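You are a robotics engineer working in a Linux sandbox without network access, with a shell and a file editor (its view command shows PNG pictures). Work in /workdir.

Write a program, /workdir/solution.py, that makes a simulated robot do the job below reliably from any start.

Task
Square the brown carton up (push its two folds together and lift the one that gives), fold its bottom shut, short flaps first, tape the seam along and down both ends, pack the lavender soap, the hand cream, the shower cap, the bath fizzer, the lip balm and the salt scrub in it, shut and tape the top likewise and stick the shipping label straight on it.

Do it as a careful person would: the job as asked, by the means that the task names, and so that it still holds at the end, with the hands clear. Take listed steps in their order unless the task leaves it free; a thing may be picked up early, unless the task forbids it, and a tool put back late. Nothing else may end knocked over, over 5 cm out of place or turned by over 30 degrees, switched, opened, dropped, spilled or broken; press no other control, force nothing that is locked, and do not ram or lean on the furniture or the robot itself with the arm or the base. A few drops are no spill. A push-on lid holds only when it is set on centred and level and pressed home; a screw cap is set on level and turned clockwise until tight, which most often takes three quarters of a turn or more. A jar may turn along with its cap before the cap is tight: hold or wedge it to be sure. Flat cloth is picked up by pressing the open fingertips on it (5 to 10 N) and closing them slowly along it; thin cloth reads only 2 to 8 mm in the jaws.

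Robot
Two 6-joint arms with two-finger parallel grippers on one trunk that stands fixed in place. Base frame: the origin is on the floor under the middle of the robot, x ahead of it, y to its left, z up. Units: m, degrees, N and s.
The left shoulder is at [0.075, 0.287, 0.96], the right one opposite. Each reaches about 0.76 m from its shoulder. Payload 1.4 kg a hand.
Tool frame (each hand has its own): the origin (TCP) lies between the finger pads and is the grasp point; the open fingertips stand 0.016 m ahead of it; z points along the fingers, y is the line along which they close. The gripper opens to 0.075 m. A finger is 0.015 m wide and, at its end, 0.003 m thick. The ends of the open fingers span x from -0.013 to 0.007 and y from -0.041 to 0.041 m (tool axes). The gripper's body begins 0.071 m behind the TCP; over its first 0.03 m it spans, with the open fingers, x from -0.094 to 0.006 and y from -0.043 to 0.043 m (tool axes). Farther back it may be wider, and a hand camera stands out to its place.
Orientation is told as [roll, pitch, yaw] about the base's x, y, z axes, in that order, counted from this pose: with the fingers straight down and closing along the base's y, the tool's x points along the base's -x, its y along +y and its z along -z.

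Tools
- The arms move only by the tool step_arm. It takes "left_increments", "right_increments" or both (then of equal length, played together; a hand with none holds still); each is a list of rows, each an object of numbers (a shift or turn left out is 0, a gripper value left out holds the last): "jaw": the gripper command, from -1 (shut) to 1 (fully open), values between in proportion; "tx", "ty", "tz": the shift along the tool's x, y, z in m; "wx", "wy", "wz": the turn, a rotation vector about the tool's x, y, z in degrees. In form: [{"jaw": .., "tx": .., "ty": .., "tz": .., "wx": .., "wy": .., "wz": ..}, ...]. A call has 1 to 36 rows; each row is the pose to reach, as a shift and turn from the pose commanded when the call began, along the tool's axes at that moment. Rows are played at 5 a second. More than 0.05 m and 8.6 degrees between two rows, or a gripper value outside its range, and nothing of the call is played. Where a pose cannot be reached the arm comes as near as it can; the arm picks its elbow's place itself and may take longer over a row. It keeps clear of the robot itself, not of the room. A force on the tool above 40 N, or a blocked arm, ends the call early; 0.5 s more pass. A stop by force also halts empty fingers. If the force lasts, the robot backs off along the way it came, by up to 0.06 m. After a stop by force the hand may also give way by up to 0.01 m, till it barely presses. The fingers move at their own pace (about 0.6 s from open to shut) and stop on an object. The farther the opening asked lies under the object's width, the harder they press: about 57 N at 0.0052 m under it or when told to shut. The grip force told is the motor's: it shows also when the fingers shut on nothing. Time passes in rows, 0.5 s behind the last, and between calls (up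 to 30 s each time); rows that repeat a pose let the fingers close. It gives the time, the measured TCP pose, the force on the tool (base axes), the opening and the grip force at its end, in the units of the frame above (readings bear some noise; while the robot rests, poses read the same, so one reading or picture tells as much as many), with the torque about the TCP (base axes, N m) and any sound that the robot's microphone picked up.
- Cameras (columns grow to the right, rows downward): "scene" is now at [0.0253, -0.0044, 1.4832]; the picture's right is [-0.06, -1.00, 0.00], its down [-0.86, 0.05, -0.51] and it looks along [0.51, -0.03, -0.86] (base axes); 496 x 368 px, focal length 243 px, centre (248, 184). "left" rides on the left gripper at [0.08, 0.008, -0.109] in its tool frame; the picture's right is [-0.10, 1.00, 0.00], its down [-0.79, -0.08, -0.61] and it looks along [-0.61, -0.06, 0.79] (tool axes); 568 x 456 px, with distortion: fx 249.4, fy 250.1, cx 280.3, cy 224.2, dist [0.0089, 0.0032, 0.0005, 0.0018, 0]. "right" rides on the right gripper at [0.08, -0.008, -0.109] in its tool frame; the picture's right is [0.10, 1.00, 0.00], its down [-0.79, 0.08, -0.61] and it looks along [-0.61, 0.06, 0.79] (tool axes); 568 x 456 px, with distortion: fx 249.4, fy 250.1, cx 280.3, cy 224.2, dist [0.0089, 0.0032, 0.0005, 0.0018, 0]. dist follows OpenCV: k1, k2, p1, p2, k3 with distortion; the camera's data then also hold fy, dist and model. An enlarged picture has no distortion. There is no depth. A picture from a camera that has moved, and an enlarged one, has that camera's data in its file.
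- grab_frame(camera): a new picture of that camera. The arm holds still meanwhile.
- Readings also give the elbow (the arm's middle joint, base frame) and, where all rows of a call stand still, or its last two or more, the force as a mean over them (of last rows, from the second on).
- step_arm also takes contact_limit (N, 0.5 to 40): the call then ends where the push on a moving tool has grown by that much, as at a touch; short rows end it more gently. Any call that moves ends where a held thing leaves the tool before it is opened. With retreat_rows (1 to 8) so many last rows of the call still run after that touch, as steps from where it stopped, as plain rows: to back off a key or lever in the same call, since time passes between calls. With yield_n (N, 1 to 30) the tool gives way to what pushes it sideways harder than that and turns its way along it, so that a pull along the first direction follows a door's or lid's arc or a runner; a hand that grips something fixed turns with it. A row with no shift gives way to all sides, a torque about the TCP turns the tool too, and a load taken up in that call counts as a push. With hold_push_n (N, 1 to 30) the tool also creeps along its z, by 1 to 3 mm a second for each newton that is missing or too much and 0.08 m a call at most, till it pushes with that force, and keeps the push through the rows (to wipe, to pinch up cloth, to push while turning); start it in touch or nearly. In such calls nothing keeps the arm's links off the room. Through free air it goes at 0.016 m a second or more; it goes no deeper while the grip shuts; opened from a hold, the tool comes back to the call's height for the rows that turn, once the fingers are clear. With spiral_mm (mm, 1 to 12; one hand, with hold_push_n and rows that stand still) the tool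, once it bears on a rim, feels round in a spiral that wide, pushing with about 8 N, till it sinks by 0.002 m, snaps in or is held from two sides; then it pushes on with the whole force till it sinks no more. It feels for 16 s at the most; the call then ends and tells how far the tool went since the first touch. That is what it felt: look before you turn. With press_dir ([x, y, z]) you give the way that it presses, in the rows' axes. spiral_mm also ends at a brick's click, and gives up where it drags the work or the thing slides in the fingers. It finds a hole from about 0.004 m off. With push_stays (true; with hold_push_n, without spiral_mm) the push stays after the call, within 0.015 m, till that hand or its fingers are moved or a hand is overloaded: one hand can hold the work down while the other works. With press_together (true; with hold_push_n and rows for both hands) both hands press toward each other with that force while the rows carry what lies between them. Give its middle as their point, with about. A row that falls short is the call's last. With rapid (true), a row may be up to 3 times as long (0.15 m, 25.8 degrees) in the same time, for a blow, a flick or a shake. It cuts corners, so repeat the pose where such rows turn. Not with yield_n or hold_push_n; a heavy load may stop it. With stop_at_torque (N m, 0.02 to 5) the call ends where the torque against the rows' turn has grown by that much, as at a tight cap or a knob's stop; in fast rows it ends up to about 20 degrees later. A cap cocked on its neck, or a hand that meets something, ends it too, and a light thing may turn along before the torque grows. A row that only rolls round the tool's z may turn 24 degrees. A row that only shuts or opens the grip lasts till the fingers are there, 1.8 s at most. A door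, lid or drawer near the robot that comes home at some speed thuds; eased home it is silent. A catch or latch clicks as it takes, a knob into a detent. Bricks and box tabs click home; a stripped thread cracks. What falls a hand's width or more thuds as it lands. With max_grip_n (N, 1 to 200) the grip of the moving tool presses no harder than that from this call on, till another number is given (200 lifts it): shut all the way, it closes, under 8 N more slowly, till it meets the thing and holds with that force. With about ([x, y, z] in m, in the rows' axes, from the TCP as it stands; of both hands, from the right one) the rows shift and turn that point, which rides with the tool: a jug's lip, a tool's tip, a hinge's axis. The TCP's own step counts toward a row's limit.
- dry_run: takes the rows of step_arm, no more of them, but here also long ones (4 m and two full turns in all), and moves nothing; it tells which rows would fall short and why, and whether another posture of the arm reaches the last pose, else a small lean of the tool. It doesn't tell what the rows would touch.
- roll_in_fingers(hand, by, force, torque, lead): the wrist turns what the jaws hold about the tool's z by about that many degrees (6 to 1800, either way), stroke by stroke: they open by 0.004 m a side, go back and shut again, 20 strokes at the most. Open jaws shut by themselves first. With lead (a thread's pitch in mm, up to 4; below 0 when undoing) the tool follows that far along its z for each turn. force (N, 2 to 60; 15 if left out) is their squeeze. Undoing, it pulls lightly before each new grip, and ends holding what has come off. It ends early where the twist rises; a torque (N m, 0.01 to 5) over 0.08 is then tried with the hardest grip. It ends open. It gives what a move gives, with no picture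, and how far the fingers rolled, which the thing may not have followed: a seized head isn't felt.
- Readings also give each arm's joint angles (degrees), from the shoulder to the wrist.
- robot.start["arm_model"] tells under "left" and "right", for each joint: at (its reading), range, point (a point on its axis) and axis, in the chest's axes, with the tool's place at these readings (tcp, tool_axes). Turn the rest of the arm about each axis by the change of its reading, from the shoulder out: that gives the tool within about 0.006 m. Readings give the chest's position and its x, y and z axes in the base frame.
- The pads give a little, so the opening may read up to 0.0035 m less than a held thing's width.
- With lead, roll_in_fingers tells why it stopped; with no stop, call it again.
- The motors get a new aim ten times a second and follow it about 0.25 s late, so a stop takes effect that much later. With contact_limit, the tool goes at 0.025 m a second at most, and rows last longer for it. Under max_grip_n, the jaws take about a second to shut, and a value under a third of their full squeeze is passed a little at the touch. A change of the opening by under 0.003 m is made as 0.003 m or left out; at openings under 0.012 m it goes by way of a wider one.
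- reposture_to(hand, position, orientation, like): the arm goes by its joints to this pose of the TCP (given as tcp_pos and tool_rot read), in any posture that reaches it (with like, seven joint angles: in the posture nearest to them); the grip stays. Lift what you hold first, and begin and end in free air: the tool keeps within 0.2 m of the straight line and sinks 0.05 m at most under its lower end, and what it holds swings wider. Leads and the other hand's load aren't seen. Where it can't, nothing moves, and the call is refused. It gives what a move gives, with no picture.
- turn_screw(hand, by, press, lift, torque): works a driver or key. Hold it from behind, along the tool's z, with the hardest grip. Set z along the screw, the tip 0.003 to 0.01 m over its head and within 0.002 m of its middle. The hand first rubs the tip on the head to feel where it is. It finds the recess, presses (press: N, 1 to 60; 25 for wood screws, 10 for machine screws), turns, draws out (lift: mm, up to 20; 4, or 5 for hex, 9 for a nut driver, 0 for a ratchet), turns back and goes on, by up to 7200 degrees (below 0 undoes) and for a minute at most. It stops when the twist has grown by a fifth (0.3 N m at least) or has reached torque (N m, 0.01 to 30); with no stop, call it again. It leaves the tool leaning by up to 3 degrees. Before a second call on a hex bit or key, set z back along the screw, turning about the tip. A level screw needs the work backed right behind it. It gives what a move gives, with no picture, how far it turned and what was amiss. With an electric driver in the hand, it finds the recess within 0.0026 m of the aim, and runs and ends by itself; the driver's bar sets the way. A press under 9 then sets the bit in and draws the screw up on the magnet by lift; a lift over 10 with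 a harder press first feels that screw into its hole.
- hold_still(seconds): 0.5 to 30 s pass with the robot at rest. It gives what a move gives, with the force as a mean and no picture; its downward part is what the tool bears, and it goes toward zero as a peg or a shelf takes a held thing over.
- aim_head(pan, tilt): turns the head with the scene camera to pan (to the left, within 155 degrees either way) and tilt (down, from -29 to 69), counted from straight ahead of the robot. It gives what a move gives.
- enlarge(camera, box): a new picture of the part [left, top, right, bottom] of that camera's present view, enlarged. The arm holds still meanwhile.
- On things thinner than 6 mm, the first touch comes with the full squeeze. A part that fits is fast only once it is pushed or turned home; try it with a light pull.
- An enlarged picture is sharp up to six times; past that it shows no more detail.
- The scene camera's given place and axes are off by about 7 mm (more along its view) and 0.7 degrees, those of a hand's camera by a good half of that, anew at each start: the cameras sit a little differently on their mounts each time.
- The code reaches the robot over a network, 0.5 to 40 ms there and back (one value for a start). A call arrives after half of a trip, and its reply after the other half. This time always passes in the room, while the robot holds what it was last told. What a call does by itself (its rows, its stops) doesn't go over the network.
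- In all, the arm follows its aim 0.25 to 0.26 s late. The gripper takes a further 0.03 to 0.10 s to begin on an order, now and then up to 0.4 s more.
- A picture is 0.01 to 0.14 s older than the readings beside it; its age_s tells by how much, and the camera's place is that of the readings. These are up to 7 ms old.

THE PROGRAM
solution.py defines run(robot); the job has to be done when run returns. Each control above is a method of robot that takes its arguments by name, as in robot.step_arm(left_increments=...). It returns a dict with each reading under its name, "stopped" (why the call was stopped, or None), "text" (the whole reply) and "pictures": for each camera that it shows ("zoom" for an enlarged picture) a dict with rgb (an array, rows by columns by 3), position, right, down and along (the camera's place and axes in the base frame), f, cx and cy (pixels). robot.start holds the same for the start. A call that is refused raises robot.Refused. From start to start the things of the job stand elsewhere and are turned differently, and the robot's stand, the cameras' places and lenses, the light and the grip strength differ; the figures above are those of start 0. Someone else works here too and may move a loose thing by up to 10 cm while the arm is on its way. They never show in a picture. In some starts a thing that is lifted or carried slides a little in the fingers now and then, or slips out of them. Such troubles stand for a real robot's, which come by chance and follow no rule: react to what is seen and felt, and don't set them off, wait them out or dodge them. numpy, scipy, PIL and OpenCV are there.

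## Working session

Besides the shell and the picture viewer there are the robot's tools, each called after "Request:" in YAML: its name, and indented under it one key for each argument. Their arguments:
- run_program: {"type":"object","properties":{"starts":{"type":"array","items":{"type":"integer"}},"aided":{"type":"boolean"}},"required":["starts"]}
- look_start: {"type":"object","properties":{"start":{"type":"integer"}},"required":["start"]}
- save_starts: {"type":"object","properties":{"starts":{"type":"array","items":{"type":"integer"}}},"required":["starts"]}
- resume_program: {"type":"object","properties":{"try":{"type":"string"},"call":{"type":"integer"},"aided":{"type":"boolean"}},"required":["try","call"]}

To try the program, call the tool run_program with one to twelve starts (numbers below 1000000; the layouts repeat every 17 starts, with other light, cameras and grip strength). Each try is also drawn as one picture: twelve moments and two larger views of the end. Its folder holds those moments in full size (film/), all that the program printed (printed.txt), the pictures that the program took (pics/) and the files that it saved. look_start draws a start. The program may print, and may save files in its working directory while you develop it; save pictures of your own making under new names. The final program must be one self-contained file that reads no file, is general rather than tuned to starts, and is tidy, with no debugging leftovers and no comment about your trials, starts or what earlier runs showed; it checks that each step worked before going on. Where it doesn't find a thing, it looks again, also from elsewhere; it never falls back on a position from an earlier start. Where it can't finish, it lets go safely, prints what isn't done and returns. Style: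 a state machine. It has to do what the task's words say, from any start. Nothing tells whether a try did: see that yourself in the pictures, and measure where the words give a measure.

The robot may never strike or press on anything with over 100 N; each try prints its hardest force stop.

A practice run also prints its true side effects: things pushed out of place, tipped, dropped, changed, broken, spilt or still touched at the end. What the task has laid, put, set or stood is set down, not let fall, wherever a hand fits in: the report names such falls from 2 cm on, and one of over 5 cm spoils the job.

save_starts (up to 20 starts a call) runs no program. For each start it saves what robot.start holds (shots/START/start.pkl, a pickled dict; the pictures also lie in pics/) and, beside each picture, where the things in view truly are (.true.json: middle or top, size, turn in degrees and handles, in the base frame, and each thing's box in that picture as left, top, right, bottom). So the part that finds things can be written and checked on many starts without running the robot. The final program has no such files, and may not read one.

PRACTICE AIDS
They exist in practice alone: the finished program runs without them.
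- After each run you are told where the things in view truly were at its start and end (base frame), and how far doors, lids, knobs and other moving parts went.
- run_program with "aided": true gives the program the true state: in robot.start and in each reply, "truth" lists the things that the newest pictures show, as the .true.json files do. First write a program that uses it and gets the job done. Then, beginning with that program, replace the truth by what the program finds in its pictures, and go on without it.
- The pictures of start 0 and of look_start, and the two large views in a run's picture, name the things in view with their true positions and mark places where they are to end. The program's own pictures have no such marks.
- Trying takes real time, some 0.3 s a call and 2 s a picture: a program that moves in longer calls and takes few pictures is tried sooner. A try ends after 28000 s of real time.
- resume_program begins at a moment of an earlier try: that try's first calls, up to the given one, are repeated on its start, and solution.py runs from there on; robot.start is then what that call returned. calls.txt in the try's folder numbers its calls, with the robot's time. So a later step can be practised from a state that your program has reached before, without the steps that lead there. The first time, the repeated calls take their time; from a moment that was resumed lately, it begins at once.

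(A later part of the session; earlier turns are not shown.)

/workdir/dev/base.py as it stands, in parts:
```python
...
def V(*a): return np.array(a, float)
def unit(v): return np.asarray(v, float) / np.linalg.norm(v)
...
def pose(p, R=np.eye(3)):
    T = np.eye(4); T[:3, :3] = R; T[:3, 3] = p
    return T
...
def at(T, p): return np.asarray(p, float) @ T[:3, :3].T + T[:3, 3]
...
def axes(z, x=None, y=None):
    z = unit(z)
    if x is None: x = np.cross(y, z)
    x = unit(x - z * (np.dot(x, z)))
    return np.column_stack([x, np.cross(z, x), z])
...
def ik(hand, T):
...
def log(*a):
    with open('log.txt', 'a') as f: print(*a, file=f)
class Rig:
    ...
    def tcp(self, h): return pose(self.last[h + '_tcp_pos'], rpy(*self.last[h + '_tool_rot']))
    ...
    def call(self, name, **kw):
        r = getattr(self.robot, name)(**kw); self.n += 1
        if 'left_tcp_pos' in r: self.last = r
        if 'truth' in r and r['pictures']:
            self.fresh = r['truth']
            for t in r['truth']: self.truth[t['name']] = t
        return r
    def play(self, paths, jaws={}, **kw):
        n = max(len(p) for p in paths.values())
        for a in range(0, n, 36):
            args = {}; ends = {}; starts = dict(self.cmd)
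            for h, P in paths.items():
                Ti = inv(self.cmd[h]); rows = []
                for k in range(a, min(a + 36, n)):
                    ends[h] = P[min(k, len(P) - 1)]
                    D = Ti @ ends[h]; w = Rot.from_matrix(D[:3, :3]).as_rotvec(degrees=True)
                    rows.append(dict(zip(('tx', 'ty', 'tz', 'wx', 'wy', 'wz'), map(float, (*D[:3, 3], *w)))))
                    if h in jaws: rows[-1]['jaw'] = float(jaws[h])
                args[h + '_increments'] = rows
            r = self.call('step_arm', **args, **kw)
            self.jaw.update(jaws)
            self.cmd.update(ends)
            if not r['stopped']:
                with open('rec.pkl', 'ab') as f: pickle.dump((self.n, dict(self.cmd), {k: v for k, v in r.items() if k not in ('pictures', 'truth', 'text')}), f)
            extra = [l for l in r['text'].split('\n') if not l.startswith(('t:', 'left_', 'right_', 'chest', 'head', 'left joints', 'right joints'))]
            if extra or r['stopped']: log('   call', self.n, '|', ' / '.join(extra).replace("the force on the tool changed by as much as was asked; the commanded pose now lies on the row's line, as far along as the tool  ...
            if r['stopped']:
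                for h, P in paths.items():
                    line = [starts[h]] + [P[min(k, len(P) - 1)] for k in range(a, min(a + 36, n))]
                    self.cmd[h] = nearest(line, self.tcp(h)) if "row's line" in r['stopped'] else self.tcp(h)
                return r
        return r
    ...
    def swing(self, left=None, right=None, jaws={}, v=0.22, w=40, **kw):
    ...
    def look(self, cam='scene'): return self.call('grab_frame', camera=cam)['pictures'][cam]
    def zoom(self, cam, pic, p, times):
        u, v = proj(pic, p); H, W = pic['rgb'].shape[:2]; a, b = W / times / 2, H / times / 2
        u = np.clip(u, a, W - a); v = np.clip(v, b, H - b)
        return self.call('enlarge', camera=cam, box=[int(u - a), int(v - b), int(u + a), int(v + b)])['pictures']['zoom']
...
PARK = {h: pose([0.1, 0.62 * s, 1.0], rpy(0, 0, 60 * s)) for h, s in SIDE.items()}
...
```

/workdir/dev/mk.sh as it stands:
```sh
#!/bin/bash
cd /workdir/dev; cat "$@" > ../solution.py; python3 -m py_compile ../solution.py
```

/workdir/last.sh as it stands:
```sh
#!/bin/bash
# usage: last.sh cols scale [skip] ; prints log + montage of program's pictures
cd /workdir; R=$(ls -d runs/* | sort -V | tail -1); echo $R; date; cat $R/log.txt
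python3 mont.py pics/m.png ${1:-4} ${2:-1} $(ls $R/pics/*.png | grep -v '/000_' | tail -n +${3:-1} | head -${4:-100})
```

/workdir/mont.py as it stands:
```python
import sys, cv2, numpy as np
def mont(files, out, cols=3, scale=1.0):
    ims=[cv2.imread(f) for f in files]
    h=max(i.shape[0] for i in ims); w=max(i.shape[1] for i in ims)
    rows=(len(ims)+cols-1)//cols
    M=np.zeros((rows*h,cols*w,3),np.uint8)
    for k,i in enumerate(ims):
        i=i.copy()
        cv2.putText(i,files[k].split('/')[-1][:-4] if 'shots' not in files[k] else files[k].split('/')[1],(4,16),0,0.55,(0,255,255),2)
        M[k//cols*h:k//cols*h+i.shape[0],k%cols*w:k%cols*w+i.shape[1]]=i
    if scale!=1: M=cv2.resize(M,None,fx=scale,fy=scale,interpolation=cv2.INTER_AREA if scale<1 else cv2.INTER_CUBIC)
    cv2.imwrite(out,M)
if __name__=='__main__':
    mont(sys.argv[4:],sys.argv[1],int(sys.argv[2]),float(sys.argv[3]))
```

```bash
cd /workdir; ./last.sh 4 1 2
```

```text
runs/008_start3
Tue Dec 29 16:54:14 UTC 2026
   call 5 | stops so far: 1, the hardest at 40 N / stopped in row 3 (left hand): the force on the tool passed its limit at 40 N (the readings are from after the stop); the commanded pose is now the measured one
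   call 6 | stops so far: 1, the hardest at 40 N
[6] t=13.4 table l p [369 394 765] off [-0.8 -0.  16.7] [-1.1  0.4  0.3] F [-3.3  5.5 28.7] w 0.0011
[6] t=13.4 table r p [451 -24 752] off [-0.3  0.   6.9] [ 0.7  0.2 -0.1] F [-1.9 -3.6  5.5] w 0.0
0.012843646816916743 0.0010066165710309605
MARK table 6
   call 7 | stops so far: 1, the hardest at 40 N
   call 8 | stops so far: 1, the hardest at 40 N
   call 9 | stops so far: 1, the hardest at 40 N
[9] t=17.0 in l p [372 379 769] off [-0.5  0.9  1.5] [-0.1 -0.  -0.3] F [0.7 2.5 3.4] w 0.0
[9] t=17.0 in r p [444   5 761] off [-1.  -0.1  3.2] [ 0.5 -0.1  0.2] F [-2.3 -0.8  0.7] w 0.0
[-0.0004  0.1089  0.0164] [-0.001  -0.2498  0.0103]
   call 10 | stops so far: 1, the hardest at 40 N
[10] t=19.3 F15 l p [373 352 783] off [-0.6  0.2 -1.3] [ 0.4 -0.2 -0.1] F [ 1.   0.6 -0.2] w 0.0
[10] t=19.3 F15 r p [441  25 775] off [ 0.9 -0.1  1. ] [-0.2 -0.5  0.1] F [-2.7 -0.9  0.1] w 0.0
[-0.005   0.0818  0.0325] [-0.001  -0.2288  0.025 ]
   call 11 | stops so far: 1, the hardest at 40 N
[11] t=21.4 F30 l p [374 330 804] off [-0.6  0.4 -0.7] [ 0.4  0.2 -0.2] F [0.1 0.4 0. ] w 0.0
[11] t=21.4 F30 r p [432  41 789] off [-0.5 -0.9 -1.9] [-0.6 -0.3 -0.1] F [ 3.9  0.9 -2.7] w 0.0
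[-0.0074  0.0585  0.0547] [-0.0062 -0.21    0.0403]
    bw=178.0 fB=0.0 fT=0.0 inside:[0.349, 0.262, 0.818]y-79t lB=0.0 lT=0.0 lw=2.0 rB=-0.0 rw=2.0
   call 13 | stops so far: 1, the hardest at 40 N
   call 14 | stops so far: 1, the hardest at 40 N
   call 15 | stops so far: 1, the hardest at 40 N
   call 16 | stops so far: 1, the hardest at 40 N
[16] t=28.0 in l p [373 378 769] off [-0.1  0.2  1.8] [-0.2 -0.3 -0. ] F [0.7 4.8 2.9] w 0.0
[16] t=28.0 in r p [444   5 764] off [-0.9  0.3  3.1] [ 0.4 -0.1  0.3] F [-3.5 -1.4  1. ] w 0.0
[-0.      0.1081  0.0167] [-0.0008 -0.2495  0.0132]
   call 17 | stops so far: 1, the hardest at 40 N
[17] t=30.3 F15 l p [373 353 784] off [-0.3  0.8 -0.4] [ 0.5 -0.1 -0.4] F [-0.9 -0.8  0.3] w 0.0
[17] t=30.3 F15 r p [440  24 776] off [ 0.2 -1.1 -0.5] [-0.5 -0.3 -0.1] F [ 2.2 -0.5 -0.9] w 0.0
[-0.0047  0.0824  0.0333] [-0.0019 -0.2297  0.0265]
   call 18 | stops so far: 1, the hardest at 40 N
[18] t=32.5 F30 l p [375 331 804] off [-0.4  1.2 -1. ] [ 0.5  0.1 -0.4] F [-0.8  0.8  0. ] w 0.0
[18] t=32.5 F30 r p [434  41 794] off [ 0.8 -1.   0.4] [-0.3 -0.6  0. ] F [-2.1  0.3  0.2] w 0.0
[-0.0071  0.0592  0.0543] [-0.005  -0.2103  0.0457]
    bw=178.0 fB=-0.0 fT=-0.0 inside:[0.349, 0.262, 0.819]y-80t lB=0.0 lT=0.0 lw=2.0 rB=-0.0 rw=2.0
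   call 20 | stops so far: 1, the hardest at 40 N
   call 21 | stops so far: 1, the hardest at 40 N
   call 22 | stops so far: 1, the hardest at 40 N
   call 23 | stops so far: 1, the hardest at 40 N
[23] t=39.0 in l p [373 377 770] off [ 0.1 -0.5  0.4] [-0.5 -0.2  0.2] F [0.7 3.2 1.1] w 0.0
[23] t=39.0 in r p [444   5 764] off [-0.9  0.3  4.3] [0.4 0.1 0.1] F [-3.4 -2.2  0.9] w 0.0
[0.     0.1074 0.0174] [-0.0008 -0.2495  0.0129]
   call 24 | stops so far: 1, the hardest at 40 N
[24] t=41.3 F15 l p [372 353 786] off [-0.8  0.4 -0.6] [ 0.3 -0.1 -0.3] F [-1.7 -0.2  0.2] w 0.0
[24] t=41.3 F15 r p [439  22 774] off [-0.3 -2.2 -1.5] [-0.5 -0.4 -0.1] F [ 3.8 -0.4 -0.5] w 0.0
[-0.0052  0.082   0.0352] [-0.0026 -0.2307  0.024 ]
   call 25 | stops so far: 1, the hardest at 40 N
[25] t=43.5 F30 l p [375 331 805] off [ 0.   0.6 -1.4] [ 0.4 -0.3 -0.1] F [ 0.6  0.8 -0.7] w 0.0
[25] t=43.5 F30 r p [433  41 791] off [-0.  -1.  -1.2] [-0.3 -0.2 -0.2] F [ 3.4  1.2 -1.4] w 0.0
[-0.0067  0.0585  0.056 ] [-0.0058 -0.2101  0.0426]
    bw=178.0 fB=-0.0 fT=-0.0 inside:[0.349, 0.262, 0.819]y-80t lB=0.0 lT=0.0 lw=2.0 rB=-0.0 rw=2.0
   call 27 | stops so far: 1, the hardest at 40 N
   call 28 | stops so far: 1, the hardest at 40 N
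   call 29 | stops so far: 1, the hardest at 40 N
   call 30 | stops so far: 1, the hardest at 40 N
[30] t=50.0 in l p [373 377 769] off [ 0.7 -0.3  1.9] [-0.4 -0.3 -0. ] F [1.2 3.5 3.3] w 0.0
[30] t=50.0 in r p [445   5 760] off [-0.4 -0.   3.5] [ 0.3 -0.   0.3] F [-3.1 -0.6  1.8] w 0.0
[0.0006 0.1074 0.0169] [-0.0004 -0.2499  0.0086]
   call 31 | stops so far: 1, the hardest at 40 N
[31] t=52.3 F15 l p [373 353 783] off [ 0.1  0.5 -1.6] [ 0.6 -0.3 -0.3] F [ 1.2 -0.4 -0.7] w 0.0
[31] t=52.3 F15 r p [440  24 771] off [-0.2 -0.9 -0.7] [-0.6 -0.3 -0.1] F [ 2.4  0.6 -0.5] w 0.0
[-0.0043  0.082   0.0321] [-0.0022 -0.2294  0.0213]
   call 32 | stops so far: 1, the hardest at 40 N
[32] t=54.5 F30 l p [374 330 804] off [-0.5  0.4 -1. ] [ 0.5  0.2 -0.4] F [0.7 0.4 0.2] w 0.0
[32] t=54.5 F30 r p [433  41 788] off [ 0.  -0.8 -0.6] [-0.4 -0.3 -0.1] F [ 3.5  1.3 -1.6] w 0.0
[-0.0074  0.0585  0.0543] [-0.0057 -0.2099  0.0397]
    bw=178.0 fB=-0.0 fT=0.0 inside:[0.348, 0.268, 0.818]y-79t lB=0.0 lT=0.0 lw=2.0 rB=-0.0 rw=2.0
   call 34 | stops so far: 1, the hardest at 40 N
```

View /workdir/pics/m.png

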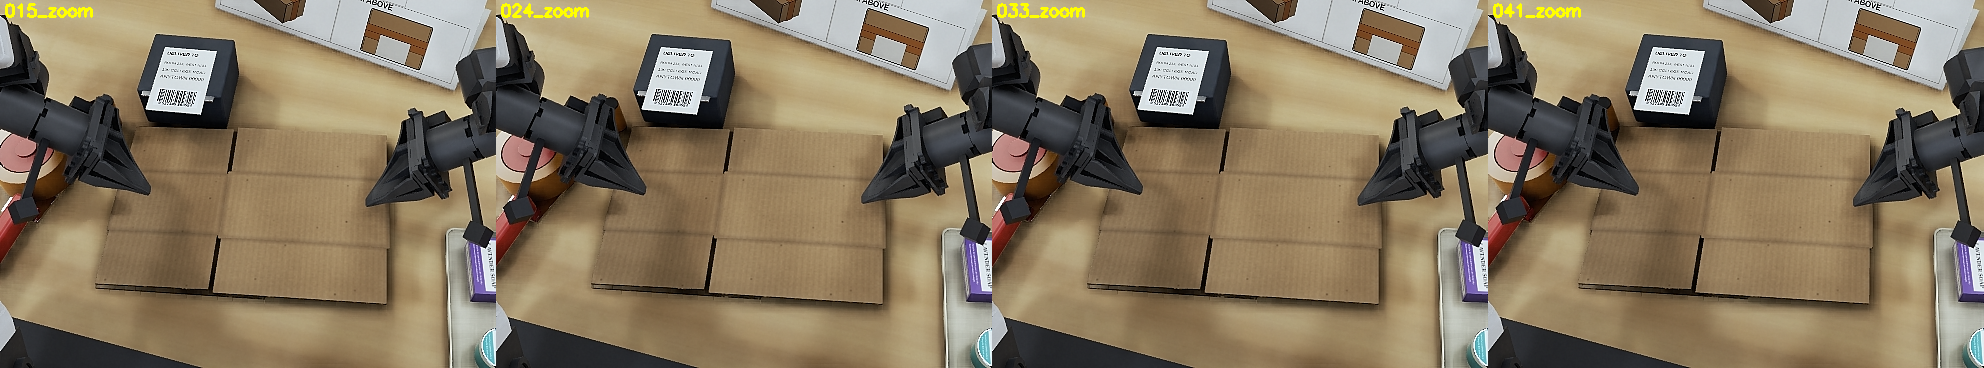

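```bash
cd /workdir/dev; python3 - <<'E'
s=open('base.py').read()
s=s.replace("('t:', 'left_',","('t:', 'stops so far', 'left_',")
s=s.replace("""            for t in r['truth']: self.truth[t['name']] = t
""","""            for t in r['truth']: self.truth[t['name']] = t
            with open('truth.pkl', 'ab') as f: pickle.dump((self.n, name, r['truth']), f)
""")
open('base.py','w').write(s)
E
cat > e5.py <<'E'
def run(robot):
    g=Rig(robot)
    g.swing(PARK['left'],PARK['right'],jaws={'left':-1,'right':-1})
    g.call('aim_head',pan=0,tilt=55)
    pic=g.look()
    for p in ([0.42,0.47,0.75],[0.42,0.1,0.75],[0.42,-0.28,0.75]): g.zoom('scene',pic,p,2.5)
    pickle.dump(g.truth,open('things.pkl','wb'))
    if abs(robot.start['left_tcp_pos'][0]-0.2581)<0.002 and abs(robot.start['left_tcp_pos'][1]-0.0897)<0.002:
        eye=pic['position']; P=V(0.45,0.1,0.98); view=unit(P-eye); z=unit(-Y-view*(view@-Y)*1.0)
        z=unit(np.cross(Z,view))*-1
        for jaw in (-1,1):
            for k,x in enumerate((-view,np.cross(z,view),-np.cross(z,view))):
                T=pose(P+z*0.06,axes(z,x=x)); q,room=ik('left',T); log(q,room)
                if room>0:
                    g.swing(T,jaws={'left':jaw}); g.zoom('scene',pic,at(T,[0,0,-0.09]),3.0)
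                    pickle.dump(g.tcp('left'),open(f'tool_{g.n}.pkl','wb'))
E
./mk.sh base.py e5.py
```

```text
(no output)
```

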